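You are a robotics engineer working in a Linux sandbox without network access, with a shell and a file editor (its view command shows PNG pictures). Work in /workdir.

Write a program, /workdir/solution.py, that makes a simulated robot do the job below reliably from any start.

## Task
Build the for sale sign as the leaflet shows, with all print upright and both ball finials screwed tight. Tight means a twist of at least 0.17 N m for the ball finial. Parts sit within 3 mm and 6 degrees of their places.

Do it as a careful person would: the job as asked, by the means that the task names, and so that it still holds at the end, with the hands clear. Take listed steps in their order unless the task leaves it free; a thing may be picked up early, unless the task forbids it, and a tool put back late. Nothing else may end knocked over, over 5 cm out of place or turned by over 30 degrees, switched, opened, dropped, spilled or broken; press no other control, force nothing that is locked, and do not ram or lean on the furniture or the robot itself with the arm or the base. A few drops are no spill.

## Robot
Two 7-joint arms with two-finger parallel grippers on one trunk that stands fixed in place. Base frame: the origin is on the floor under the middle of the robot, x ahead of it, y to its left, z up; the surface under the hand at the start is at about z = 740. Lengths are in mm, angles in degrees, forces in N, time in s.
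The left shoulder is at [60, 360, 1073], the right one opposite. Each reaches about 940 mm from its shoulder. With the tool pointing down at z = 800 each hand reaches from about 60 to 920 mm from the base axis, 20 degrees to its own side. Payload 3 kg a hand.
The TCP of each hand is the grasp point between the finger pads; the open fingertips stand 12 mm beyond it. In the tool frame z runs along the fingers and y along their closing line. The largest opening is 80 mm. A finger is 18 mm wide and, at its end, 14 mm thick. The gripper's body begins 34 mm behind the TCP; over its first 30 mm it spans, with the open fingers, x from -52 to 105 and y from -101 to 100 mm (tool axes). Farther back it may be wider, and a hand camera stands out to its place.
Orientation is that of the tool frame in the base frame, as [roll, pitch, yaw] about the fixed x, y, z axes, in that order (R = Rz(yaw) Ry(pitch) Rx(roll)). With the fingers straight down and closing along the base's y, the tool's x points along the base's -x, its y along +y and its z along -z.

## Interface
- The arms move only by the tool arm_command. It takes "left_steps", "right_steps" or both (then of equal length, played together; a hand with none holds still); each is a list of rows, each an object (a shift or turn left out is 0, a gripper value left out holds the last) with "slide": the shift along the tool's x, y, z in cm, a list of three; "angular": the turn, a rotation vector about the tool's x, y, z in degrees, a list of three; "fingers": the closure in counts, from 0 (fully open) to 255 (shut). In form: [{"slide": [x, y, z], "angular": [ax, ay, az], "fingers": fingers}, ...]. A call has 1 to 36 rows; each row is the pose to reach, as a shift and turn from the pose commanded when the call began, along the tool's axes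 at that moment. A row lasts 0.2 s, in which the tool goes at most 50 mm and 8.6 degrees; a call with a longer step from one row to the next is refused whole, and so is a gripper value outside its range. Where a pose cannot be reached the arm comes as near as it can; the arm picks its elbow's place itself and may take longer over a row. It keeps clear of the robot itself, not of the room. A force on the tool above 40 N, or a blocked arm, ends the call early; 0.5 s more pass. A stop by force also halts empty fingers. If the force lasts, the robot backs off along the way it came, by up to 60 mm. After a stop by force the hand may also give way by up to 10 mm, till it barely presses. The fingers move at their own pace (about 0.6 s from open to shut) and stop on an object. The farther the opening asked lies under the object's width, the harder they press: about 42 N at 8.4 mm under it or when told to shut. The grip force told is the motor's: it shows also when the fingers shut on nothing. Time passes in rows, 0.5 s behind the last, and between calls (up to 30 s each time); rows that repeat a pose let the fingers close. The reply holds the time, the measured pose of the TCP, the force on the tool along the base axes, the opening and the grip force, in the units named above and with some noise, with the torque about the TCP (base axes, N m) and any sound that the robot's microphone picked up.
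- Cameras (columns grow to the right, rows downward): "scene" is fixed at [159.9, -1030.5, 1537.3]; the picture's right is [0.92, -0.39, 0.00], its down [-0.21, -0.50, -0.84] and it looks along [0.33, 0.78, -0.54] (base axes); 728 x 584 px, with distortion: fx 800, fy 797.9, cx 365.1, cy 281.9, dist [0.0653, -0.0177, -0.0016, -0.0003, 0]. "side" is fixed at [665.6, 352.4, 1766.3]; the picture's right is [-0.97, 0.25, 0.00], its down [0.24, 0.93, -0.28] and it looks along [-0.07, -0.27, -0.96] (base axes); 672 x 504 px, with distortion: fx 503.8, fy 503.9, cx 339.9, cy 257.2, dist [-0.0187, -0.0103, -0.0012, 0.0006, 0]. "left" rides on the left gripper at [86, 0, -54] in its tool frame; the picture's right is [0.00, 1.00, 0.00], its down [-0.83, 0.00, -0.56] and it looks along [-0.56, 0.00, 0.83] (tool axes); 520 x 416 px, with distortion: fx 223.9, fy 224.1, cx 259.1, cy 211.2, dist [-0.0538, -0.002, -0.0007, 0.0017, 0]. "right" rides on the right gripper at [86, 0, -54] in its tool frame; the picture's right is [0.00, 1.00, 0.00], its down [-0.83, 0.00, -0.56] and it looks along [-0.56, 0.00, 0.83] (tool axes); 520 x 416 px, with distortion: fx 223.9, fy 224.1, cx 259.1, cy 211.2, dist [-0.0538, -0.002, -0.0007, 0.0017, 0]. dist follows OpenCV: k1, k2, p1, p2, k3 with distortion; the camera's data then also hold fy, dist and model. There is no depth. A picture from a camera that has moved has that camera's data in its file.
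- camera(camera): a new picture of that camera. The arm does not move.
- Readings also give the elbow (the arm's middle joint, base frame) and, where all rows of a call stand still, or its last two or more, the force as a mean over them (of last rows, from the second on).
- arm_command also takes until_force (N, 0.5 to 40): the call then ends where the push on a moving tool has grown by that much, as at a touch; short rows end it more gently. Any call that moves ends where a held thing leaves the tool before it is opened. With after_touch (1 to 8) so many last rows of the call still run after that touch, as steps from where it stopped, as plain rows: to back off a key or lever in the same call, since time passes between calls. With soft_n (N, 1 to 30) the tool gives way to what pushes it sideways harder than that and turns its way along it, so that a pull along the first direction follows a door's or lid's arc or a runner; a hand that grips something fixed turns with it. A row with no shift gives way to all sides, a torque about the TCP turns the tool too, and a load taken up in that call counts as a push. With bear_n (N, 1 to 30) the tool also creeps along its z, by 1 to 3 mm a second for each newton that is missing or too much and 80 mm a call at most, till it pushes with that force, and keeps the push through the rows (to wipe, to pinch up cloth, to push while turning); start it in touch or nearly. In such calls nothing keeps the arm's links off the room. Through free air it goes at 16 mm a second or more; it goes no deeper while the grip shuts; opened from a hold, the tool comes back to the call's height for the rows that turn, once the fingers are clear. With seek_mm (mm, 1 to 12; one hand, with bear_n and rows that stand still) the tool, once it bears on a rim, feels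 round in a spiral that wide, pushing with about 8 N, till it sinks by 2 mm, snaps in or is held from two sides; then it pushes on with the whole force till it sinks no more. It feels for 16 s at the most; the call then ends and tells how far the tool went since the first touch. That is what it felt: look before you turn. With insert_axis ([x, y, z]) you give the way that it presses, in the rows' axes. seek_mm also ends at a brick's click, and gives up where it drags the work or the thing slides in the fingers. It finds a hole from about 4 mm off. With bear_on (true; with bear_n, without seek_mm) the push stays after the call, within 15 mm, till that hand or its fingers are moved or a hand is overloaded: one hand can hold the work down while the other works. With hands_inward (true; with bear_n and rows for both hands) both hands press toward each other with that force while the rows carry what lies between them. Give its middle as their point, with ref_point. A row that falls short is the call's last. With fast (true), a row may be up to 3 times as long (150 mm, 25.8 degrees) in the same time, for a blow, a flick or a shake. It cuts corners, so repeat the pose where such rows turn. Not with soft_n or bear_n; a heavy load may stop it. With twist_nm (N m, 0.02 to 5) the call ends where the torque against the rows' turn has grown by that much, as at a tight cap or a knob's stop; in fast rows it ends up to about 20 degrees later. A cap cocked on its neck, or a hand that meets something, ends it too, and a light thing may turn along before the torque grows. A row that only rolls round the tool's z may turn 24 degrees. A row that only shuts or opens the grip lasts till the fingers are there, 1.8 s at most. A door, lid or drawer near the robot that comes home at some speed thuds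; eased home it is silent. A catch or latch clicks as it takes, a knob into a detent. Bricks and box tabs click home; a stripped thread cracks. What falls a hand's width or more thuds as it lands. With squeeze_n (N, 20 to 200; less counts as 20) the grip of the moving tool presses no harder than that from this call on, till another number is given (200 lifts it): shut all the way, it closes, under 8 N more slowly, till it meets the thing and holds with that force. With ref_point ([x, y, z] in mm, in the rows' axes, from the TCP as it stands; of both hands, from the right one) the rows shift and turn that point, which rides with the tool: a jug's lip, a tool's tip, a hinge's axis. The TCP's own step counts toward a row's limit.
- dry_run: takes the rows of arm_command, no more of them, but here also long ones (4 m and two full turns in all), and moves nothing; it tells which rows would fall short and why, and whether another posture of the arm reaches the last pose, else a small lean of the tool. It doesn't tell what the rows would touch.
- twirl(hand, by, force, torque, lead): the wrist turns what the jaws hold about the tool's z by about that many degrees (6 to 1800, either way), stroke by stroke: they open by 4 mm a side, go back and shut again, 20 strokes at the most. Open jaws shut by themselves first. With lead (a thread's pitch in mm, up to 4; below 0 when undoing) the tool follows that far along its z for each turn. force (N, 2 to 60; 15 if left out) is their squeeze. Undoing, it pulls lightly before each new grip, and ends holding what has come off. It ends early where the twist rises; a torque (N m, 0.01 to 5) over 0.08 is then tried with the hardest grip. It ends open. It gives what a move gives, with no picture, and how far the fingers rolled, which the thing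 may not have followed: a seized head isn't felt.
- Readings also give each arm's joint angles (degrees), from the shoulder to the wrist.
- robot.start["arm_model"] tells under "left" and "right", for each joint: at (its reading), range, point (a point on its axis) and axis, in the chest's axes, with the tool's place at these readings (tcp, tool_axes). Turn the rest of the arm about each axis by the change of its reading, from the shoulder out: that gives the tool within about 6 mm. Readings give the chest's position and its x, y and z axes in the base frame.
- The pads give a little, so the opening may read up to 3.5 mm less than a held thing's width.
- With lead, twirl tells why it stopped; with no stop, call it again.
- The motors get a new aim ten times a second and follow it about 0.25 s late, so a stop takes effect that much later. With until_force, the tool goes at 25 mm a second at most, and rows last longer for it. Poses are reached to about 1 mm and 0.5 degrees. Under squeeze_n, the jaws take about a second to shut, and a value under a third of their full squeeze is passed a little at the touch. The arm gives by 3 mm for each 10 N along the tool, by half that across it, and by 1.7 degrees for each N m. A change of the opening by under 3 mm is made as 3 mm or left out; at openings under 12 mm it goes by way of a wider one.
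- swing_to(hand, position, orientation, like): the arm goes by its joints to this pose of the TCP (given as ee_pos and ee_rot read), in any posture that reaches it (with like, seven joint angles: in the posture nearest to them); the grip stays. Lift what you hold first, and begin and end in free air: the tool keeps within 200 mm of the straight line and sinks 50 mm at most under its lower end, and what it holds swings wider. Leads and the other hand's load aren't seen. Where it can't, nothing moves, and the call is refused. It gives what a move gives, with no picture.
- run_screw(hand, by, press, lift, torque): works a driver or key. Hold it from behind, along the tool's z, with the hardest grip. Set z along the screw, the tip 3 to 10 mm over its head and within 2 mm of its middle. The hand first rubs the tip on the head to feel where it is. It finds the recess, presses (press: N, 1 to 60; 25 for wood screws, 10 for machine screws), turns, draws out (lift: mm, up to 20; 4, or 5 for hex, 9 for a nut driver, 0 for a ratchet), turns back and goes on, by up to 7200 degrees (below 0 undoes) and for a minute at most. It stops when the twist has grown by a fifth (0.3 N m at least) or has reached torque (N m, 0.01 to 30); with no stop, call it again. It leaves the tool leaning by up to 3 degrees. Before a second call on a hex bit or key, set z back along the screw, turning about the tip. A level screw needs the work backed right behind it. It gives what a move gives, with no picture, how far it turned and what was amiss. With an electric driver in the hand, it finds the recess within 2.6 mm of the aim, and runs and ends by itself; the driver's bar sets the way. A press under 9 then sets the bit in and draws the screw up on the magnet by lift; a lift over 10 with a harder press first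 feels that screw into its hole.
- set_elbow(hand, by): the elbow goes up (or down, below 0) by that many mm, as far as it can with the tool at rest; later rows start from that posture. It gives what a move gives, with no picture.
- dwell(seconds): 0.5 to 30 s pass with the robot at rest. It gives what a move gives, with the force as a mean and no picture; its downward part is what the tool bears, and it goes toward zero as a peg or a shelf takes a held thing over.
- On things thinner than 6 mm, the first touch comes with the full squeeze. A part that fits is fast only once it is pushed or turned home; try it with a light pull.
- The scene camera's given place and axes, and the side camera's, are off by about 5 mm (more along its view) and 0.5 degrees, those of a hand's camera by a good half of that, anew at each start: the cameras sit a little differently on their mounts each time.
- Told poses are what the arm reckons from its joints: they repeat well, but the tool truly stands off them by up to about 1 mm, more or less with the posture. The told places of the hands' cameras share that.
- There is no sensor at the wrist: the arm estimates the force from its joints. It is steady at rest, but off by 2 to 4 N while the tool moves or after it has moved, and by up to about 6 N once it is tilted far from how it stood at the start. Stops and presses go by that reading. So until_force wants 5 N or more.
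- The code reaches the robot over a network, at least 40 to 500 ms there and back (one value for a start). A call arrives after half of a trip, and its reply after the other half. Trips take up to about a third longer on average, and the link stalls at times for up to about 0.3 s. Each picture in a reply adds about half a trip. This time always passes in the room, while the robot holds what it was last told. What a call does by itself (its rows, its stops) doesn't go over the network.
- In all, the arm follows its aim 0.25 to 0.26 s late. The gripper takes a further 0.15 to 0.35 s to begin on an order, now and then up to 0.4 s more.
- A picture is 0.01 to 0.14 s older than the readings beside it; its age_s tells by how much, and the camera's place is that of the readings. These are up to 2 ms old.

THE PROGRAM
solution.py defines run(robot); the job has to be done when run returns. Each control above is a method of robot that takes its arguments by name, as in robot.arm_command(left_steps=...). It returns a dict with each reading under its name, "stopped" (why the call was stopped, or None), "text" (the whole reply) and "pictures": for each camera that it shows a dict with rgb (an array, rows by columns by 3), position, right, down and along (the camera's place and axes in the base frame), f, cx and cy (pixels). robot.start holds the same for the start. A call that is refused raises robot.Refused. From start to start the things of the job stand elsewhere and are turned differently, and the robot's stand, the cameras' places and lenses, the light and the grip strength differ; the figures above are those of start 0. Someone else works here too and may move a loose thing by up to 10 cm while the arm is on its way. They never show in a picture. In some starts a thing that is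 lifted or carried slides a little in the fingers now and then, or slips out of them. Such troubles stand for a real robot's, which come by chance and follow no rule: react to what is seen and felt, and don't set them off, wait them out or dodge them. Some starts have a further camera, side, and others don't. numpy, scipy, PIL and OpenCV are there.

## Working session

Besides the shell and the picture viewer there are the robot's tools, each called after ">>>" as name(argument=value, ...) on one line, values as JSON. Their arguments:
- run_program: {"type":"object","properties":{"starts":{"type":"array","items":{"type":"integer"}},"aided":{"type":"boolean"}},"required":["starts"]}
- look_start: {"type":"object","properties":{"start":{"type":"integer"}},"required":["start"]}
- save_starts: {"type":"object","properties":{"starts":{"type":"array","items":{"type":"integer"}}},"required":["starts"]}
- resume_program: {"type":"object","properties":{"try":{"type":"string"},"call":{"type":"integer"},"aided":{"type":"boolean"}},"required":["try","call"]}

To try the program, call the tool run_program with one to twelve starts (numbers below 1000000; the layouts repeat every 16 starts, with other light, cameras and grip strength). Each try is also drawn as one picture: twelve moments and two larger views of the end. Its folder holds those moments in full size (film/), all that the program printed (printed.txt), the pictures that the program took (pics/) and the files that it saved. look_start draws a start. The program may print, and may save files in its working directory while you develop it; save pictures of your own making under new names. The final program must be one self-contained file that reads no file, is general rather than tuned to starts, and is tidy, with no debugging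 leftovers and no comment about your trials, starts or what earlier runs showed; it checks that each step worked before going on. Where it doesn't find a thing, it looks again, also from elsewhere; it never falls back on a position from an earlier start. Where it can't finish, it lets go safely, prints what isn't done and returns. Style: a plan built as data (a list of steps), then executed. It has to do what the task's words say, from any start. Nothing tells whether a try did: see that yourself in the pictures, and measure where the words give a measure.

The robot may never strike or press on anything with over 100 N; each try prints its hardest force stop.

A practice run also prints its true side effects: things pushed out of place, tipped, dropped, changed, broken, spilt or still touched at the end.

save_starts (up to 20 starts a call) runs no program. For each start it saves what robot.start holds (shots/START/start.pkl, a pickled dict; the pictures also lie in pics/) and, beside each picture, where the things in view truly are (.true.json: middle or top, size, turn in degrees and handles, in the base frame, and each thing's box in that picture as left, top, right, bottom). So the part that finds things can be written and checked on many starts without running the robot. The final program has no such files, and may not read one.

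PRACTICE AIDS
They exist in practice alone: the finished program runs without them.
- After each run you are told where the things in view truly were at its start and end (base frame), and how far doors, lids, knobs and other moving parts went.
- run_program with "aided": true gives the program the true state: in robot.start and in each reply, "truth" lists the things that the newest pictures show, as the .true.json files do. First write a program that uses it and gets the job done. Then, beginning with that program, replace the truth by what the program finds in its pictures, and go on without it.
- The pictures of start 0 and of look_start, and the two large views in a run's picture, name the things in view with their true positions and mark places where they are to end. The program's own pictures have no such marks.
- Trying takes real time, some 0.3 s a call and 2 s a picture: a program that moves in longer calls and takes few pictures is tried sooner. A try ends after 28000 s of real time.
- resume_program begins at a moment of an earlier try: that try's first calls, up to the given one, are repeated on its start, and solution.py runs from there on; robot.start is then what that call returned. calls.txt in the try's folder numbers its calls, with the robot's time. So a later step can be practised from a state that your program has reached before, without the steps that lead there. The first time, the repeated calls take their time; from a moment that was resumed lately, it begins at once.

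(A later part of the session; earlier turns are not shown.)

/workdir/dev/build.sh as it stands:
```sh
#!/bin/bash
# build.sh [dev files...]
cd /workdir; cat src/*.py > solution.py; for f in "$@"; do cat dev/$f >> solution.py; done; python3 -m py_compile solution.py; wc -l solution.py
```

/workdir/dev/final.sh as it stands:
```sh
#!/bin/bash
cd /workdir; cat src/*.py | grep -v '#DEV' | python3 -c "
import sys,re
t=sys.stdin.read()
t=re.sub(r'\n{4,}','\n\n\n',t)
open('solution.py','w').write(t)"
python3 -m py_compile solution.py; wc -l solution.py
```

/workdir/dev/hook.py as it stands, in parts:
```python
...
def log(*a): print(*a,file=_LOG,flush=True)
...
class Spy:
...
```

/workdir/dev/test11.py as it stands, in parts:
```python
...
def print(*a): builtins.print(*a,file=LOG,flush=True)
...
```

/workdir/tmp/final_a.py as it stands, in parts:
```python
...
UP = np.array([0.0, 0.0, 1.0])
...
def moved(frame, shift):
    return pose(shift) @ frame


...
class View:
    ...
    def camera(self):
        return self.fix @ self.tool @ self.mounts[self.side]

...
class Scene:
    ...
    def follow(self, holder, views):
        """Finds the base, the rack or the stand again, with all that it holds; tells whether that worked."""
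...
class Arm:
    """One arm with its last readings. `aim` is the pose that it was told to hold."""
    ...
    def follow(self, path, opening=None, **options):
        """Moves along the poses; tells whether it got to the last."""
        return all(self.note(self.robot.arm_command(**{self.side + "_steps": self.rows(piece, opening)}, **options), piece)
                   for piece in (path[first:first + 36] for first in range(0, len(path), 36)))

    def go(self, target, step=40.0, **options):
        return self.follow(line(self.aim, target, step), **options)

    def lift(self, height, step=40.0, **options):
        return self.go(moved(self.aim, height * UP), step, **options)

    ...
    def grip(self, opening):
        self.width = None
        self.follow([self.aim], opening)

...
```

```bash
cd /workdir; grep -n -i 'pen\b' src/*.py | cut -c1-200; sed -n '/def seated/,/def righted/p' src/f_scene.py; cat dev/tr.py | head -30
```

```text
src/c_parts.py:185:    "pen": Kind((11, 11, 89), "navy", turns=24, solids=[lathe((10.5, 0), (11, 19), (9, 86.5), (6, 88.5))], stands=False,
src/c_parts.py:193:KEPT = {"post": ("stand", 10), "pen": ("stand", 37),
src/c_parts.py:253:    Fit("pen", (138, -40, 35), 20, feel=True),
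src/d_planner.py:7:FINGER_ROOM = 5.0       # the least by which the fingers open wider than the part
src/e_views.py:6:PAD_CORNER = (9.0, 48.75, -4.8)        # of an open finger, on the camera's side
src/e_views.py:120:    """By how much a camera sits off its mount, told by where it sees the rims of the open fingers' black pads."""
src/h_builder.py:120:        """Takes an open hand to a lookout; tells whether it got there."""
src/h_builder.py:515:        """Brings an awkward part nearer or to the open table, if it can be got at now; tells whether it did."""
    def seated(self, part, views, seat):
        """Whether the views show a part in a seat."""
        near = self.match(part, views, np.full(6, 0.6), seat, seat @ part.kind.centre).snap()
        match = preferred(near, self.closely(part, views, seat))
        off, angle = misfit(part.kind, match.pose, seat)
        angle = np.degrees(np.arccos(match.pose[2, 2].clip(-1, 1))) if part.kind.round else angle
        log('   seated',part.name,(inv(seat@part.kind.centre)@match.pose@part.kind.centre)[:3,3],round(angle,1),'s',round(match.score(),2),round(match.agreement,2),'near',round(near.support,2),round(match.support,2))  #DEV
        return match.score() > SEEN and off < 2.4 and angle < 5 and self.proofread(part, views, seat) is None

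    def proofread(self, part, views, at):
        """Adds what the ink shows to the trust in a part's pose. Once that is used up, returns the likelier way round."""
        own, *merits = (print_agreement(part.kind, way, views, self.boxes(part)) for way in [at, *at @ part.kind.mistakes])
        part.trust = min(part.trust + own - max(merits), TRUSTED)
        log('   print',part.name,round(1000*(own-max(merits))),round(1000*part.trust))  #DEV
        return at @ part.kind.mistakes[np.argmax(merits)] if part.trust < 0 else None

    def righted(self, part, views, at):
# tr.py RUN name:n ... : traces from the tour views before call n
exec(open('/workdir/dev/rv.py').read())
def backs(run,M):
    A=pics(run,0,140);first=next(c for c in A if c['belief'][-1][1] is not None);S=scene_of(first,M)
    S.note_backdrops([view_of(c,S) for c in A if c['n']<first['n']]);return S.backdrops
if __name__=='__main__':
  run=sys.argv[1];M=calibrated(run)[0] if run<'017' else None;B=backs(run,M)
  for a in sys.argv[2:]:
    name,n=a.split(':');n=int(n);P=[c for c in pics(run,n-60,n) if tool_of(c)[2,3]>1075 and c['last'][c['side']+'_opening']>79][-12:];S=scene_of(P[-1],M);S.backdrops=B
    part=next((t for t in S.named(name) if t.pose is None),S.named(name)[0]);part.pose=None
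    last=[p for c in pics(run,0,n) for t,(nm,p,*_) in zip(S.things,c['belief']) if t is part and p is not None][-1]
    V=[view_of(c,S) for c in P];t0=time.time();VERB[0]=1;S.traces(part,V,last)
    print('    TRUE',{(tuple(t['centre']),t['tilt']) for c in P for t in true_of(c,name)},round(time.time()-t0),'s')
```

```bash
cd /workdir; n=$(grep -n -m1 'TAKE pen' runs/055_start181/log.txt | cut -d: -f1); awk -v n=$n 'NR>=n' runs/055_start181/log.txt | grep -v 'anchor\|lookout\|swing\|camera\|follow\|print\|traces' | cut -c1-150 | head -90
```

```text
TAKE pen right 1 w 11.0 [-3.5 -0.  79. ] z [ 0.3  0.  -1. ] tilt 15
  #849 2101s arm_c r n1 [858.9, -387.0, 1113.8] F [-2.2, 1.2, 0.2] o 80.0  {'f': 80} 
  #851 2103s arm_c r n2 [885.9, -387.2, 1063.8] F [-1.4, 1.0, 1.6] o 80.0   
  #852 2109s arm_c r n4 [885.5, -387.5, 915.7] F [-0.2, 2.1, 1.9] o 80.0  {'until_force': 14} 
   sighted [0.  0.7] 0.0 s 0.43 0.5 bar 0.35
  #854 2110s arm_c r n1 [885.5, -387.5, 916.0] F [-0.2, 2.0, 1.9] o 35.0  {'f': 35} 
  #855 2113s arm_c r n2 [886.1, -387.9, 876.1] F [-1.2, 0.3, 3.6] o 35.0  {'until_force': 14} 
  #856 2115s arm_c r n7 [885.6, -387.9, 856.3] F [-0.8, 1.6, 1.0] o 35.0  {'until_force': 8} 
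  #857 2116s arm_c r n1 [885.7, -387.9, 856.4] F [-0.6, 1.5, 0.6] o 9.0 g38 {'f': 0} 
  #858 2125s arm_c r n6 [885.2, -388.0, 1063.9] F [0.0, 1.7, -0.8] o 9.0 g38 {'until_force': 15} 
  #859 2126s arm_c r n3 [858.0, -387.5, 1113.6] F [-0.3, 1.2, 0.5] o 9.0 g38  
MOVE ('seat', 0, 15, None)
  #861 2128s arm_c r n1 [764.8, 36.1, 1091.4] F [-0.5, 0.4, 2.4] o 9.0 g38  
  #862 2137s arm_c r n6 [765.2, 36.6, 888.4] F [-0.2, 2.7, 2.2] o 9.0 g38 {'until_force': 10} 
  #863 2139s arm_c l n1 [329.9, 600.0, 1100.2] F [0.2, 0.6, 0.8] o 79.8  {'f': 80} 
  #865 2146s arm_c l n7 [777.4, 220.1, 935.9] F [0.3, 0.2, 1.6] o 79.8   
   gauge [-1.1  0.5  0.7] [-0.1 -0.2 -0. ] s 0.74 0.86 0.53
  #868 2148s arm_c r n1 [766.3, 37.1, 882.8] F [0.0, 0.8, 1.7] o 9.0 g38 {'until_force': 14} 
   gauge [ 1.   0.1 -0.1] [ 0.1 -0.   0. ] s 0.82 0.83 0.52
  #871 2152s arm_c r n5 [765.9, 36.5, 877.2] F [0.5, 1.7, 0.0] o 9.0 g38 {'until_force': 8} 
  #872 2153s arm_c r n6 [765.3, 37.1, 877.6] F [-1.1, 2.0, 0.7] o 9.0 g38 {'until_force': 8} 
  #873 2155s arm_c r n6 [766.3, 37.1, 877.8] F [-0.7, 1.4, -1.4] o 9.0 g38 {'until_force': 8} 
  #874 2157s arm_c r n7 [765.2, 36.8, 870.2] F [-0.3, 0.9, 0.5] o 9.0 g38 {'until_force': 5} 
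   poke [0. 0.] 0.0 foot [-0.7  0.  -4.7] -4.7
   gauge [-0.5 -0.1 -0.1] [-0.2 -0.3 -0. ] s 0.86 0.94 0.56
   poke [0. 0.] 0.0 foot [-1.6  0.1 -4.8] -4.7
  #877 2160s arm_c r n1 [766.3, 37.0, 862.1] F [-1.0, -0.3, 1.0] o 9.0 g38 {'until_force': 7} 
  #878 2162s arm_c r n6 [766.2, 36.9, 854.7] F [-2.1, 1.4, 4.5] o 9.0 g39 {'until_force': 6} 
   sink left -0.3 height 0.0
  #879 2163s arm_c r n1 [766.2, 37.1, 852.3] F [0.6, 1.0, 1.0] o 25.0  {'f': 25} 
  #880 2165s arm_c r n2 [765.3, 37.1, 902.9] F [0.8, 0.2, -0.3] o 25.0  {'until_force': 20} 
  #883 2169s arm_c l n6 [777.5, 221.0, 1100.5] F [0.5, -1.2, 0.8] o 79.8   
   seated pen [-0.8 -4.2 -0.2] 3.9 s 0.84 0.89 near 0.42 0.53
  #885 2176s arm_c r n6 [749.7, 27.5, 1099.8] F [1.9, 1.4, 1.7] o 25.0   
  #886 2178s arm_c r n1 [749.6, 27.5, 1100.1] F [0.7, 0.7, 1.7] o 80.0  {'f': 80} 
  #888 2183s arm_c r n7 [759.1, 17.1, 945.6] F [0.8, 2.3, 1.2] o 80.0   
  #890 2184s arm_c r n5 [743.6, 8.9, 1100.3] F [-0.3, 1.2, 0.3] o 80.0   
  #892 2189s arm_c r n7 [749.6, 40.6, 944.8] F [1.1, 2.3, 0.8] o 80.0   
  #894 2191s arm_c r n5 [727.6, 27.7, 1100.1] F [-1.2, 2.1, 0.1] o 80.0   
  #896 2198s arm_c r n7 [765.5, -16.5, 935.6] F [-1.0, 3.0, 2.1] o 80.0   
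   seated pen [-1.6 -3.6 -0.1] 3.4 s 0.85 0.94 near 0.24 0.64
TROUBLE the pen does not sit in its seat
  #898 2202s arm_c r n5 [764.6, -15.8, 1100.2] F [-1.0, 3.6, 0.1] o 80.0   
  #900 2207s arm_c r n1 [330.4, -600.1, 1100.2] F [0.0, 4.1, 0.8] o 80.0  {'f': 80} 
  #914 2228s arm_c l n1 [330.4, 599.6, 1100.3] F [-0.9, 0.1, 0.1] o 79.8  {'f': 80} 
  #929 2285s arm_c r n7 [758.5, 18.7, 944.5] F [-0.5, 3.0, -1.5] o 80.0   
  #931 2287s arm_c r n5 [743.5, 10.2, 1101.0] F [-0.7, 3.0, 1.0] o 80.0   
  #933 2292s arm_c r n7 [749.0, 41.4, 945.4] F [-0.5, 2.4, 0.8] o 80.0   
  #935 2294s arm_c r n5 [727.1, 28.4, 1099.7] F [0.1, 1.0, -0.5] o 80.0   
  #937 2301s arm_c r n7 [765.1, -15.8, 935.5] F [0.4, 3.6, 2.0] o 80.0   
   seated pen [-3.7  1.7 -0.1] 3.3 s 0.87 0.93 near 0.23 0.63
   identify pen 0.98 [(np.float64(0.87), np.float64(0.81)), (np.float64(0.79), np.float64(0.44)), (np.float64(0.6), np.float64(0.34)), (np.float64(0.8
AWKWARD []
  #939 2308s arm_c r n5 [764.7, -15.2, 1099.8] F [-0.4, 2.3, 0.6] o 80.0   
TAKE pen left 0 w 11.0 [ 0.  -0.  64.5] z [-0.1  0.  -1. ] tilt 9
  #942 2318s arm_c l n1 [755.9, 37.2, 1099.9] F [0.0, -0.4, 0.9] o 79.8  {'f': 80} 
  #944 2319s arm_c l n2 [766.8, 31.5, 1049.7] F [0.0, 0.3, -0.3] o 79.8   
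  #945 2326s arm_c l n4 [766.7, 28.7, 899.3] F [0.1, 0.4, 0.0] o 79.8  {'until_force': 14} 
   sighted [0.  0.6] -0.0 s 0.83 0.84 bar 0.57
  #947 2328s arm_c l n1 [766.7, 28.8, 899.5] F [0.2, 0.4, -0.2] o 34.8  {'f': 35} 
  #948 2330s arm_c l n1 [766.7, 30.0, 859.7] F [0.1, 0.7, 1.1] o 34.8  {'until_force': 14} 
  #949 2332s arm_c l n7 [766.9, 30.9, 838.7] F [-0.4, -0.3, 0.2] o 34.8  {'until_force': 8} 
  #950 2333s arm_c l n1 [766.9, 31.0, 838.9] F [-0.5, -0.1, 0.2] o 9.8 g38 {'f': 0} 
  #951 2342s arm_c l n6 [766.4, 30.9, 1050.2] F [-0.2, 0.2, -0.8] o 9.8 g38 {'until_force': 15} 
  #952 2343s arm_c l n3 [755.1, 36.1, 1100.0] F [0.1, 0.5, -0.1] o 9.8 g37  
MOVE ('seat', 0, 8, None)
  #954 2345s arm_c l n1 [768.4, 36.6, 1077.0] F [-0.8, -1.2, 1.3] o 9.8 g38  
  #955 2354s arm_c l n6 [769.9, 36.9, 873.4] F [-1.0, -0.1, 0.0] o 9.8 g38 {'until_force': 10} 
  #957 2359s arm_c r n6 [766.8, -124.1, 971.9] F [-1.3, 4.7, 1.1] o 80.0   
   gauge [-0.3  0.3  0.2] [-0.2  0.5 -0. ] s 0.79 0.85 0.6
  #960 2363s arm_c l n1 [769.6, 37.4, 866.0] F [-1.9, 0.4, 0.8] o 9.8 g38 {'until_force': 14} 
   gauge [ 0.2 -0.  -0.3] [-0.   0.2  0. ] s 0.85 0.91 0.61
  #963 2366s arm_c l n5 [769.5, 37.2, 861.8] F [-2.1, -0.8, 0.9] o 9.8 g38 {'until_force': 8} 
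  #964 2368s arm_c l n6 [769.2, 36.9, 861.1] F [-1.3, -0.3, 1.4] o 9.8 g38 {'until_force': 8} 
  #965 2370s arm_c l n6 [769.4, 37.1, 861.6] F [0.1, -0.2, 0.5] o 9.8 g38 {'until_force': 8} 
  #966 2372s arm_c l n7 [769.3, 37.1, 854.6] F [-0.7, -0.2, 0.4] o 9.8 g38 {'until_force': 5} 
   poke [0. 0.] 0.0 foot [ 0.1  0.3 -4.4] -4.4
   gauge [-1.2  0.1  0.2] [-0.   0.2  0. ] s 0.84 0.86 0.56
   poke [0. 0.] 0.0 foot [ 0.6  0.6 -4.7] -4.7
  #969 2375s arm_c l n1 [769.2, 36.9, 847.2] F [-0.5, -1.4, 1.6] o 9.8 g38 {'until_force': 7} 
  #970 2377s arm_c l n6 [769.5, 36.9, 839.1] F [-2.2, 0.8, 5.5] o 9.8 g38 {'until_force': 6} 
   sink left -0.2 height 0.0
  #971 2378s arm_c l n1 [769.5, 36.9, 839.0] F [-0.9, 0.2, 0.8] o 24.8  {'f': 25} 
  #972 2381s arm_c l n2 [769.0, 36.8, 886.1] F [-0.5, 0.9, 0.2] o 24.8  {'until_force': 20} 
  #975 2384s arm_c r n4 [766.8, -123.8, 1100.1] F [-1.1, 4.2, 1.0] o 80.0   
   seated pen [-2.7  2.5  0.3] 2.8 s 0.86 0.95 near 0.22 0.69
  #977 2390s arm_c l n7 [748.1, 46.4, 1100.2] F [-0.6, -0.6, 0.1] o 24.8   
  #980 2399s arm_c r n7 [758.2, 18.7, 945.5] F [-1.5, 2.2, 1.2] o 80.0   
  #982 2401s arm_c r n5 [743.5, 10.5, 1099.7] F [-0.4, 2.3, 1.1] o 80.0   
  #984 2405s arm_c r n7 [749.1, 41.6, 944.9] F [-0.5, 1.6, -0.2] o 80.0   
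```

```bash
cd /workdir; cat dev/ld.py dev/inject.py dev/stop.py dev/cfg.py; wc -l dev/t_*.py; head -40 dev/t_drag.py; sed -n 185,187p src/c_parts.py
```

```text
import os;os.environ.setdefault('OMP_NUM_THREADS','1')
import sys,pickle,glob,time;sys.path.insert(0,'/workdir/dev')
for f in sorted(glob.glob('/workdir/src/*.py')): exec(compile(open(f).read(),f,'exec'))
from truth import TRUTH
np.set_printoptions(suppress=True,precision=1,linewidth=200)
VERB=[0]
def log(*a):
    if VERB[0]: print(*a,flush=True)
def compare(*a): pass
NAMES={'sign base':'base','phone strip':'strip','for sale panel':'panel','open house plate':'plate','green feature tile':'green tile','teal feature tile':'teal tile','orange feature tile':'orange tile','grooved post':'post','top rail':'rail','card holder':'holder','business card pack':'pack','desk pen':'pen','ball finial':'finial'}
def true_scene(T,S=None):
    S=S or Scene({})
    for t in T:
        if t['name'] not in NAMES: continue
        n=NAMES[t['name']];k=KINDS[n];x,y,z=t['centre'];th=next(m for m in S.named(n) if m.pose is None)
        if n=='finial' and t['tilt']>45: th.pose=k.resting(turn('z',t['yaw'])@turn('y',90),x,y)
        elif n=='pen': th.pose=flat(x,y,t['foot_top_z'][0]+31,t['yaw'])
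        else: th.pose=flat(x,y,TABLE if n in('base','rail','holder','pack') and t['foot_top_z'][0]<742 else t['foot_top_z'][0],t['yaw'])
    g=lambda n:[t for t in S.named(n) if t.pose is not None]
    if g('strip') and g('panel'):
        a,b=g('strip')[0].pose[:3,3],g('panel')[0].pose[:3,3];S.named('rack')[0].pose=flat(*(a-(b-a)/2)[:2],TABLE,yaw_of(g('strip')[0].pose))
    if g('pen') and g('post'): S.named('stand')[0].pose=flat(*g('pen')[0].pose[:2,3],TABLE,yaw_of(g('post')[0].pose))
    for rod,x in zip(S.named('rod'),RODS): rod.pose=S.base.pose@pose((x,40,16))
    return S
def start_of(L): return pickle.load(open(f'/workdir/shots/{L}/start.pkl','rb'))
def chains_of(L):
    st=start_of(L);return {s:Chain(st,s) for s in('left','right')}

# ================= dev: practise the recovery by letting parts fall
_getattr=Spy.__getattr__
def _dropper(s,name):
    call=_getattr(s,name)
    if name not in('arm_command','swing_to'): return call
    def dropping(**kw):
        b=s.__dict__.get('builder');d=s.__dict__.setdefault('drops',{});rng=s.__dict__.setdefault('rng',np.random.default_rng(int(s.start['pictures']['scene']['rgb'].sum())))
        side=kw.get('hand') or next(k[:-6] for k in kw if k.endswith('_steps'))
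        if b and b.held and b.hold.side==side and b.arms[side].width and 'fingers' not in kw.get(side+'_steps',[{}])[0]:
            k=id(b.held)
            if k not in d: d[k]=int(rng.choice([2,2,2,3,3,4,5])) if rng.random()<DROP.get(b.held.name,0.35) else -1
            d[k]-=1
            if d[k]==0:
                cmd=_getattr(s,'arm_command');op={'fingers':counts(min(b.hold.width+4,80))};log('INJECT',b.held.name)
                if name=='arm_command':
                    st=kw[side+'_steps'];i=int(rng.integers(0,len(st)));kw[side+'_steps']=st[:i]+[{**r,**op} for r in st[i:i+4]];call(**kw)
                else:
                    rot=b.arms[side].aim[:3,:3];way=(np.array(kw['position'])-b.arms[side].at[:3,3])*(1,1,0)*rng.random();n=max(int(np.linalg.norm(way)/40)+1,1);w=rng.normal(size=3);w=w/np.linalg.norm(w)*7
                    cmd(**{side+'_steps':[{'slide':(rot.T@way*(i+1)/n/10).tolist(),'angular':(w*max(i-n+4,0)*(n>2)).tolist(),**(op if i>=n-3 else {})} for i in range(n)]})
                cmd(**{side+'_steps':[op]*3});r=cmd(**{side+'_steps':[{'fingers':255}]})
                return {**r,'stopped':'x','text':r['text'].replace("on the row's line",'')}
        return call(**kw)
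    return dropping
Spy.__getattr__=_dropper
DROP={'panel':0.15}

# dev: stop early
_adv=Builder.advance
def _advance(self,step):
    if step is None or PLAN.index(step)>=STOP_AT: raise Lost('dev stop')
    return _adv(self,step)
Builder.advance=_advance
STOP_AT=2
_nb=Scene.note_backdrops
def _note(self,views):
    _nb(self,views)
    for b in self.backdrops.values():
        x,y=np.meshgrid(*(np.arange(lo,hi,CELL) for lo,hi in WIDE_AREA.T),indexing='ij')
        for p in CLEAN: b[np.hypot(x-p[0],y-p[1])<130]=0
Scene.note_backdrops=_note
CLEAN=[(916,-379)]

STOP_AT=4;CLEAN=[]
DROP={n:0 for n in KINDS};DROP['panel']=1
  19 dev/t_corner.py
  30 dev/t_drag.py
  36 dev/t_pry.py
  85 total
def run(robot):
    A={s:Arm(robot,s) for s in('left','right')}
    def tr(arm,name):
        r=robot.camera(camera=arm.side)
        return [(np.array(t['centre']),t['tilt'],t['yaw']) for t in r['truth'] if NAMES.get(t['name'])==name]
    def drag(arm,name,at,rot,shift,opening=0,turnby=0,**k):
        arm.swing(pose((at[0],at[1],1000),rot));arm.grip(opening)
        arm.go(pose(at+(0,0,40),rot));a=tr(arm,name)
        arm.lift(-45,3,until_force=6);z=arm.at[2,3]
        if not k: arm.lift(-2)
        elif 'axis' in k: k.pop('axis');k['insert_axis']=(-arm.aim[2,:3]).tolist()
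        end=moved(arm.aim,shift);end[:3,:3]=turn('z',turnby)@end[:3,:3]
        path=line(arm.aim,end,6);r=robot.arm_command(**{arm.side+'_steps':arm.rows([arm.aim]*2+path)},**k);arm.note(r)
        f=r[arm.side+'_wrist_force'];e=arm.at[:3,3].copy();arm.lift(50);b=tr(arm,name)
        print(name,shift,k,'touch',z,'end',e,f,r['stopped'],'moved',[(y[0]-x[0],y[1],y[2]-x[2]) for x,y in zip(a,b)])
        arm.lift(150);return b
    L,R=A['left'],A['right']
    R.swing(pose((400,-450,1100),pointing(-45)))
    b=drag(L,'rail',np.array([509,93,754.]),pointing(9),(-40,0,0),bear_n=8)
    b=drag(L,'rail',b[0][0]+(0,0,7),pointing(9,35),(-40,0,0),bear_n=8,axis=1)
    b=drag(L,'rail',b[0][0]+(0,0,7),pointing(9,35),(0,-60,0))
    # panel
    L.swing(pose((778,333,1050),pointing(89)));L.grip(30);L.go(pose((778,333,828),pointing(89)),20);L.grip(0);L.lift(150)
    L.go(pose((470,320,1000),pointing(89)));rot=turn('y',-25)@pointing(89);L.go(pose((450,320,840),rot));L.lift(-40,3,until_force=6);L.grip(60);L.lift(120)
    b=tr(L,'panel');print(b)
    b=drag(L,'panel',b[0][0]+(0,0,2),pointing(0),(0,-40,0),80,bear_n=8)
    b=drag(L,'panel',b[0][0]+(0,0,2),pointing(0),(-30,0,0),80,30,bear_n=8)
    b=drag(L,'panel',b[0][0]+(0,0,2),pointing(0,30),(30,0,0),0)
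    L.swing(pose((400,450,1100),pointing(45)))
    b=drag(R,'finial',np.array([499,-234,764.]),pointing(0,20),(-40,0,0))
    "pen": Kind((11, 11, 89), "navy", turns=24, solids=[lathe((10.5, 0), (11, 19), (9, 86.5), (6, 88.5))], stands=False,
                extra=[box((-5.4, 5.4), (-5.4, 5.4), (-31, 0))],
                tip=Kind((11, 11, 31), "grey", turns=24, solids=[lathe((11, 0), (10.5, -21), (2, -31))], shiny=True)),
```

```bash
cd /workdir; sed -n '875,884p' runs/055_start181/calls.txt | cut -c1-160; cat > dev/t_pen.py <<'E'
def run(robot):
    robot=Spy(robot);arm=Arm(robot,'right');rng=np.random.default_rng(1)
    home=moved(arm.at,(0,0,0.3));c0=np.array([768.,36,804])
    def pen():
        r=robot.camera(camera='left');t=[t for t in r['truth'] if t['name']=='desk pen'][0];return np.array(t['centre']),t['tilt']
    def force(): return robot.last['right_wrist_force']
    def plain(): arm.grip(25)
    def hard(): arm.lift(-4,1,until_force=10);arm.grip(25)
    def unload(): arm.go(moved(home,0.3*UP),1);arm.grip(25)
    def staged(): arm.follow([arm.aim]*6,13);arm.grip(25)
    def both(): arm.go(moved(home,0.3*UP),1);arm.follow([arm.aim]*6,13);arm.grip(25)
    V=[plain,hard,unload,staged,both];res={v.__name__:[] for v in V}
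    arm.aim=moved(home,-3*UP)
    for i in range(50):
        v=V[i%5];f=force();v();arm.follow([arm.aim]*8);c,t=pen();res[v.__name__].append(t)
        log('RES',v.__name__,f,c-c0,t)
        d=(c-c0)*(1,1,0)*1.75*(t>1.5)
        arm.go(moved(home,d),2);arm.grip(0)
        off=np.r_[rng.normal(size=2)*0.3,0]
        arm.go(moved(home,off+9*UP),1.5);log('LIFT',force())
        arm.lift(-12,2,until_force=6)
    print(res)
E
dev/build.sh hook.py t_pen.py
```

```text
875 2157.2 s camera
876 2157.3 s camera
877 2159.9 s arm_command
878 2161.7 s arm_command
879 2162.8 s arm_command
880 2165.4 s arm_command
881 2165.5 s camera
882 2165.6 s camera
883 2168.8 s arm_command
884 2173.4 s swing_to
2877 solution.py
```

>>> resume_program(try="055_start181", call=878, aided=true)

```text
start 181: the program ran to its end; ended at 2754 s after 403 calls; force stops 0; side effects: sg pen is still touched; picture: runs/056_start181/film.png
truly, at the start (base frame, mm): sign base middle [800.0, -96.0, 827.0], turned 68.0 degrees; phone strip middle [770.0, 214.0, 762.0], turned -80.0 degrees; for sale panel middle [830.0, 224.0, 792.0], turned -80.0 degrees; open house plate middle [711.0, 203.0, 765.0], turned -80.0 degrees; green feature tile middle [663.0, 133.0, 769.0], turned -80.0 degrees; teal feature tile middle [642.0, 251.0, 769.0], turned -80.0 degrees; orange feature tile middle [652.0, 192.0, 769.0], turned -80.0 degrees; grooved post middle [881.0, -329.0, 816.0], turned -83.0 degrees; grooved post middle [896.0, -448.0, 816.0], turned -83.0 degrees; top rail middle [520.0, -91.0, 747.0], turned 27.0 degrees; card holder middle [506.0, -288.0, 757.0], turned -117.0 degrees; business card pack middle [636.0, -378.0, 765.0], turned 159.0 degrees; desk pen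 middle [888.0, -388.0, 806.0], turned -83.0 degrees; ball finial middle [755.0, -322.0, 752.0], turned -91.0 degrees; ball finial middle [656.0, -454.0, 752.0], turned -109.0 degrees; slotted panel holder middle [741.0, 208.0, 750.0], turned -80.0 degrees
truly, at the end (base frame, mm): sign base middle [709.0, -95.0, 827.0], turned 82.0 degrees; phone strip middle [669.0, -89.0, 780.0], turned -98.0 degrees; for sale panel middle [669.0, -89.0, 842.0], turned -98.0 degrees; open house plate middle [669.0, -90.0, 913.0], turned -98.0 degrees; green feature tile middle [730.0, -228.0, 775.0], turned -98.0 degrees; teal feature tile middle [737.0, -178.0, 775.0], turned -98.0 degrees; orange feature tile middle [744.0, -129.0, 775.0], turned 82.0 degrees; grooved post middle [682.0, -2.0, 822.0], turned 82.0 degrees; grooved post middle [656.0, -176.0, 822.0], turned 82.0 degrees; top rail middle [668.0, -90.0, 896.0], turned 82.0 degrees; card holder middle [444.0, -214.0, 752.0], turned -100.0 degrees; business card pack middle [757.0, -44.0, 781.0], turned 82.0 degrees; desk pen middle [769.0, 36.0, 804.0], turned -89.0 degrees; ball finial middle [656.0, -176.0, 922.0], turned -55.0 degrees; ball finial middle [682.0, -2.0, 922.0], turned -70.0 degrees; slotted panel holder middle [741.0, 208.0, 750.0], turned -80.0 degrees
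{'plain': [0, 1, 4, 0, 1, 0, 4, 2, 4, 3], 'hard': [0, 0, 6, 3, 3, 1, 0, 0, 1, 4], 'unload': [3, 2, 3, 3, 3, 0, 0, 0, 3, 1], 'staged': [1, 1, 0, 3, 1, 1, 2, 3, 2, 3], 'both': [4, 4, 2, 4, 4, 3, 3, 1, 1, 1]}
```

```bash
cd /workdir; cp tmp/final_a.py solution.py; grep 'RES\|LIFT' runs/056_start181/log.txt | paste - - | cut -c1-130
```

```text
RES plain [-1.0, -2.0, 1.5] [0. 0. 0.] 0	LIFT [-0.5, 0.7, -1.8]
RES hard [-1.9, 2.7, 0.8] [0. 0. 0.] 0	LIFT [-3.1, 1.8, 0.1]
RES unload [0.9, 2.4, -0.3] [-1.  2.  0.] 3	LIFT [-2.9, 3.9, -0.9]
RES staged [0.9, 1.3, 1.8] [0. 0. 0.] 1	LIFT [-1.1, 0.2, 0.4]
RES both [0.3, 0.7, 2.5] [-3.  1.  0.] 4	LIFT [-2.2, 1.1, -0.2]
RES plain [-1.5, 1.0, 2.9] [0. 0. 0.] 1	LIFT [-1.7, 1.0, -0.7]
RES hard [-0.3, 2.1, 2.7] [0. 0. 0.] 0	LIFT [-0.1, 0.8, -0.6]
RES unload [0.0, 2.4, 1.3] [2. 1. 0.] 2	LIFT [2.6, 2.5, -1.3]
RES staged [0.2, 3.3, 3.7] [0. 0. 0.] 1	LIFT [1.1, 1.3, -0.3]
RES both [-0.3, 0.6, 5.1] [3. 0. 0.] 4	LIFT [1.8, 2.7, 0.3]
RES plain [0.0, 1.7, 2.5] [2. 2. 0.] 4	LIFT [3.7, 2.6, -0.3]
RES hard [0.1, 0.3, 1.8] [5. 1. 0.] 6	LIFT [2.5, 0.4, -0.8]
RES unload [-1.0, 1.1, 5.7] [1. 2. 0.] 3	LIFT [-0.9, 1.7, 2.0]
RES staged [-2.0, 1.2, 5.0] [-1.  0.  0.] 0	LIFT [0.4, 1.6, -0.5]
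RES both [-1.8, 0.8, 4.1] [2. 1. 0.] 2	LIFT [2.2, 0.7, -2.0]
RES plain [0.7, 0.9, 2.4] [0. 1. 0.] 0	LIFT [-1.6, 2.0, -0.1]
RES hard [-2.6, 1.0, 4.5] [-1. -3.  0.] 3	LIFT [0.3, 2.0, -1.1]
RES unload [-1.1, 2.4, -0.9] [-1. -3.  0.] 3	LIFT [-2.2, 0.2, -1.5]
RES staged [-1.5, 1.9, 1.7] [-3. -1.  0.] 3	LIFT [-2.1, 1.1, -1.6]
RES both [-0.7, 2.5, 0.5] [-3.  0.  0.] 4	LIFT [-2.7, 1.0, -0.5]
RES plain [-1.6, 2.6, 4.9] [0. 0. 0.] 1	LIFT [0.2, 1.4, -1.7]
RES hard [-0.9, 2.3, 3.4] [-3.  1.  0.] 3	LIFT [-0.6, 1.6, -0.9]
RES unload [-1.6, 0.5, 0.3] [-3.  1.  0.] 3	LIFT [-1.3, 1.8, -0.7]
RES staged [-1.8, 0.5, 4.6] [ 0. -1.  0.] 1	LIFT [0.2, 0.6, -0.2]
RES both [-1.0, 1.2, 5.3] [-3.  1.  0.] 4	LIFT [-3.3, 1.9, -1.0]
RES plain [0.2, 2.2, 1.5] [0. 0. 0.] 0	LIFT [-0.4, 2.8, -0.8]
RES hard [-0.5, 3.6, 0.9] [ 0. -1.  0.] 1	LIFT [0.9, 2.6, -0.9]
RES unload [0.4, 2.2, -1.4] [0. 0. 0.] 0	LIFT [-0.9, 2.6, -1.5]
RES staged [0.9, 2.2, 0.9] [ 0. -2.  0.] 1	LIFT [1.2, 1.7, -0.9]
RES both [0.9, 2.0, 0.6] [-1. -3.  0.] 3	LIFT [-1.4, 0.7, -1.1]
RES plain [0.7, 2.0, 2.1] [-3. -1.  0.] 4	LIFT [-4.9, 2.7, -2.0]
RES hard [0.7, 1.9, 1.2] [0. 0. 0.] 0	LIFT [-0.1, 2.0, -0.6]
RES unload [0.2, 1.7, 0.5] [0. 0. 0.] 0	LIFT [-1.6, 2.6, -1.4]
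RES staged [-0.7, 1.2, 0.7] [-2.  1.  0.] 2	LIFT [-1.8, 4.0, -2.7]
RES both [0.3, 2.1, 0.4] [-2.  2.  0.] 3	LIFT [-1.3, 1.8, -0.9]
RES plain [-1.2, 1.6, 4.5] [-1.  0.  0.] 2	LIFT [-0.4, 2.7, -1.0]
RES hard [0.5, 1.8, 1.2] [0. 0. 0.] 0	LIFT [-1.5, 2.5, -1.5]
RES unload [-0.4, 1.9, -1.0] [1. 0. 0.] 0	LIFT [0.2, 2.4, -0.1]
RES staged [-0.5, 2.3, 1.6] [-3.  1.  0.] 3	LIFT [-2.9, 3.0, -1.9]
RES both [-1.3, 3.6, 0.7] [0. 0. 0.] 1	LIFT [-0.6, 3.6, 0.1]
RES plain [-1.1, 1.0, 4.4] [-1. -3.  0.] 4	LIFT [-1.9, 2.6, -1.0]
RES hard [-1.4, 1.5, 4.6] [1. 0. 0.] 1	LIFT [-0.1, 1.3, -0.7]
RES unload [-1.6, 2.4, 0.8] [ 2. -1.  0.] 3	LIFT [1.5, 1.6, -1.5]
RES staged [-1.0, 1.8, 0.8] [1. 1. 0.] 2	LIFT [0.7, 3.5, 0.0]
RES both [0.5, 3.2, 1.0] [0. 0. 0.] 1	LIFT [0.4, 2.2, 0.4]
RES plain [0.3, 0.0, -0.4] [3. 0. 0.] 3	LIFT [3.1, 1.3, -1.3]
RES hard [1.3, 2.4, 0.8] [3. 1. 0.] 4	LIFT [4.1, 1.9, -2.5]
RES unload [-0.1, 2.0, 0.3] [1. 0. 0.] 1	LIFT [1.2, 2.3, 0.2]
RES staged [0.1, 1.9, 1.6] [3. 0. 0.] 3	LIFT [3.6, 3.0, 0.7]
RES both [2.5, 2.6, 6.0] [0. 0. 0.] 1	LIFT [0.2, 1.7, 0.2]
```

```bash
cd /workdir; dev/final.sh; cmp solution.py tmp/final_a.py && echo same; grep -n -i '\btrial\|\btries\b\|earlier run\|layout\|\bsim\b\|simul\|practice\|debug\|TODO\|XXX' solution.py; sed -n '/^PLAN/,/^]/p' solution.py; tail -12 solution.py
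```

```text
2779 solution.py
same
1090:        self.tries = {count: self.worth_trying(count) for count, step in enumerate(PLAN) if isinstance(step, Fit)}
1129:        for choices in self.tries[count]:
1409:        """Tries poses all over the play of some axes and takes the one at which the colours agree best."""
1412:        trials = np.array(list(itertools.product(*(grid if k in axes else [0] for k in range(6)))), np.float32)
1413:        score = -0.5 * np.linalg.norm(trials + self.amounts, axis=1)
1415:            index = (trials @ np.float32(2 * self.shifts(outline).T) + 48.5).astype(int).clip(0, 96)
1417:        self.move(trials[score.argmax()])
1614:    """The pose near a spot at which a part covers most of its colour, found by trial and refinement; and how well."""
PLAN = [
    Fit("post", (88, 40, 16), 158, feel=True),
    Fit("post", (-88, 40, 16), 158, feel=True),
    Fit("strip", (0, 40, 24), 125, slide=60),
    Fit("panel", (0, 40, 56), 93, slide=24),
    Fit("rail", (0, 40, 149), 25),
    Fit("finial", (88, 40, 170.5), 3.5, feel=True),
    Screw("finial", (88, 40, 163)),
    Fit("finial", (-88, 40, 170.5), 3.5, feel=True),
    Screw("finial", (-88, 40, 163)),
    Fit("plate", (0, 40, 155), 8),
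    Fit("orange tile", (TILE_SLOTS["orange tile"], -40, 12), 12, slide=7),
    Fit("teal tile", (TILE_SLOTS["teal tile"], -40, 12), 12, slide=7),
    Fit("green tile", (TILE_SLOTS["green tile"], -40, 12), 12, slide=7),
    Fit("holder", (58, -40, 16), 8),
    Fit("pack", (58, -40, 21.5), 28.5),
    Fit("pen", (138, -40, 35), 20, feel=True),
]
            with contextlib.suppress(Trouble):
                self.park(arm)


def run(robot):
    builder = Builder(robot)
    try:
        builder.build()
    except (Trouble, Lost) as reason:
        left = [f"{type(step).__name__.lower()} {step.part}" for step in pending(builder.scene.things)]
        print(f"Stopped: {reason}. Not done: {', '.join(left) or 'the last check'}.")
    builder.finish()
```

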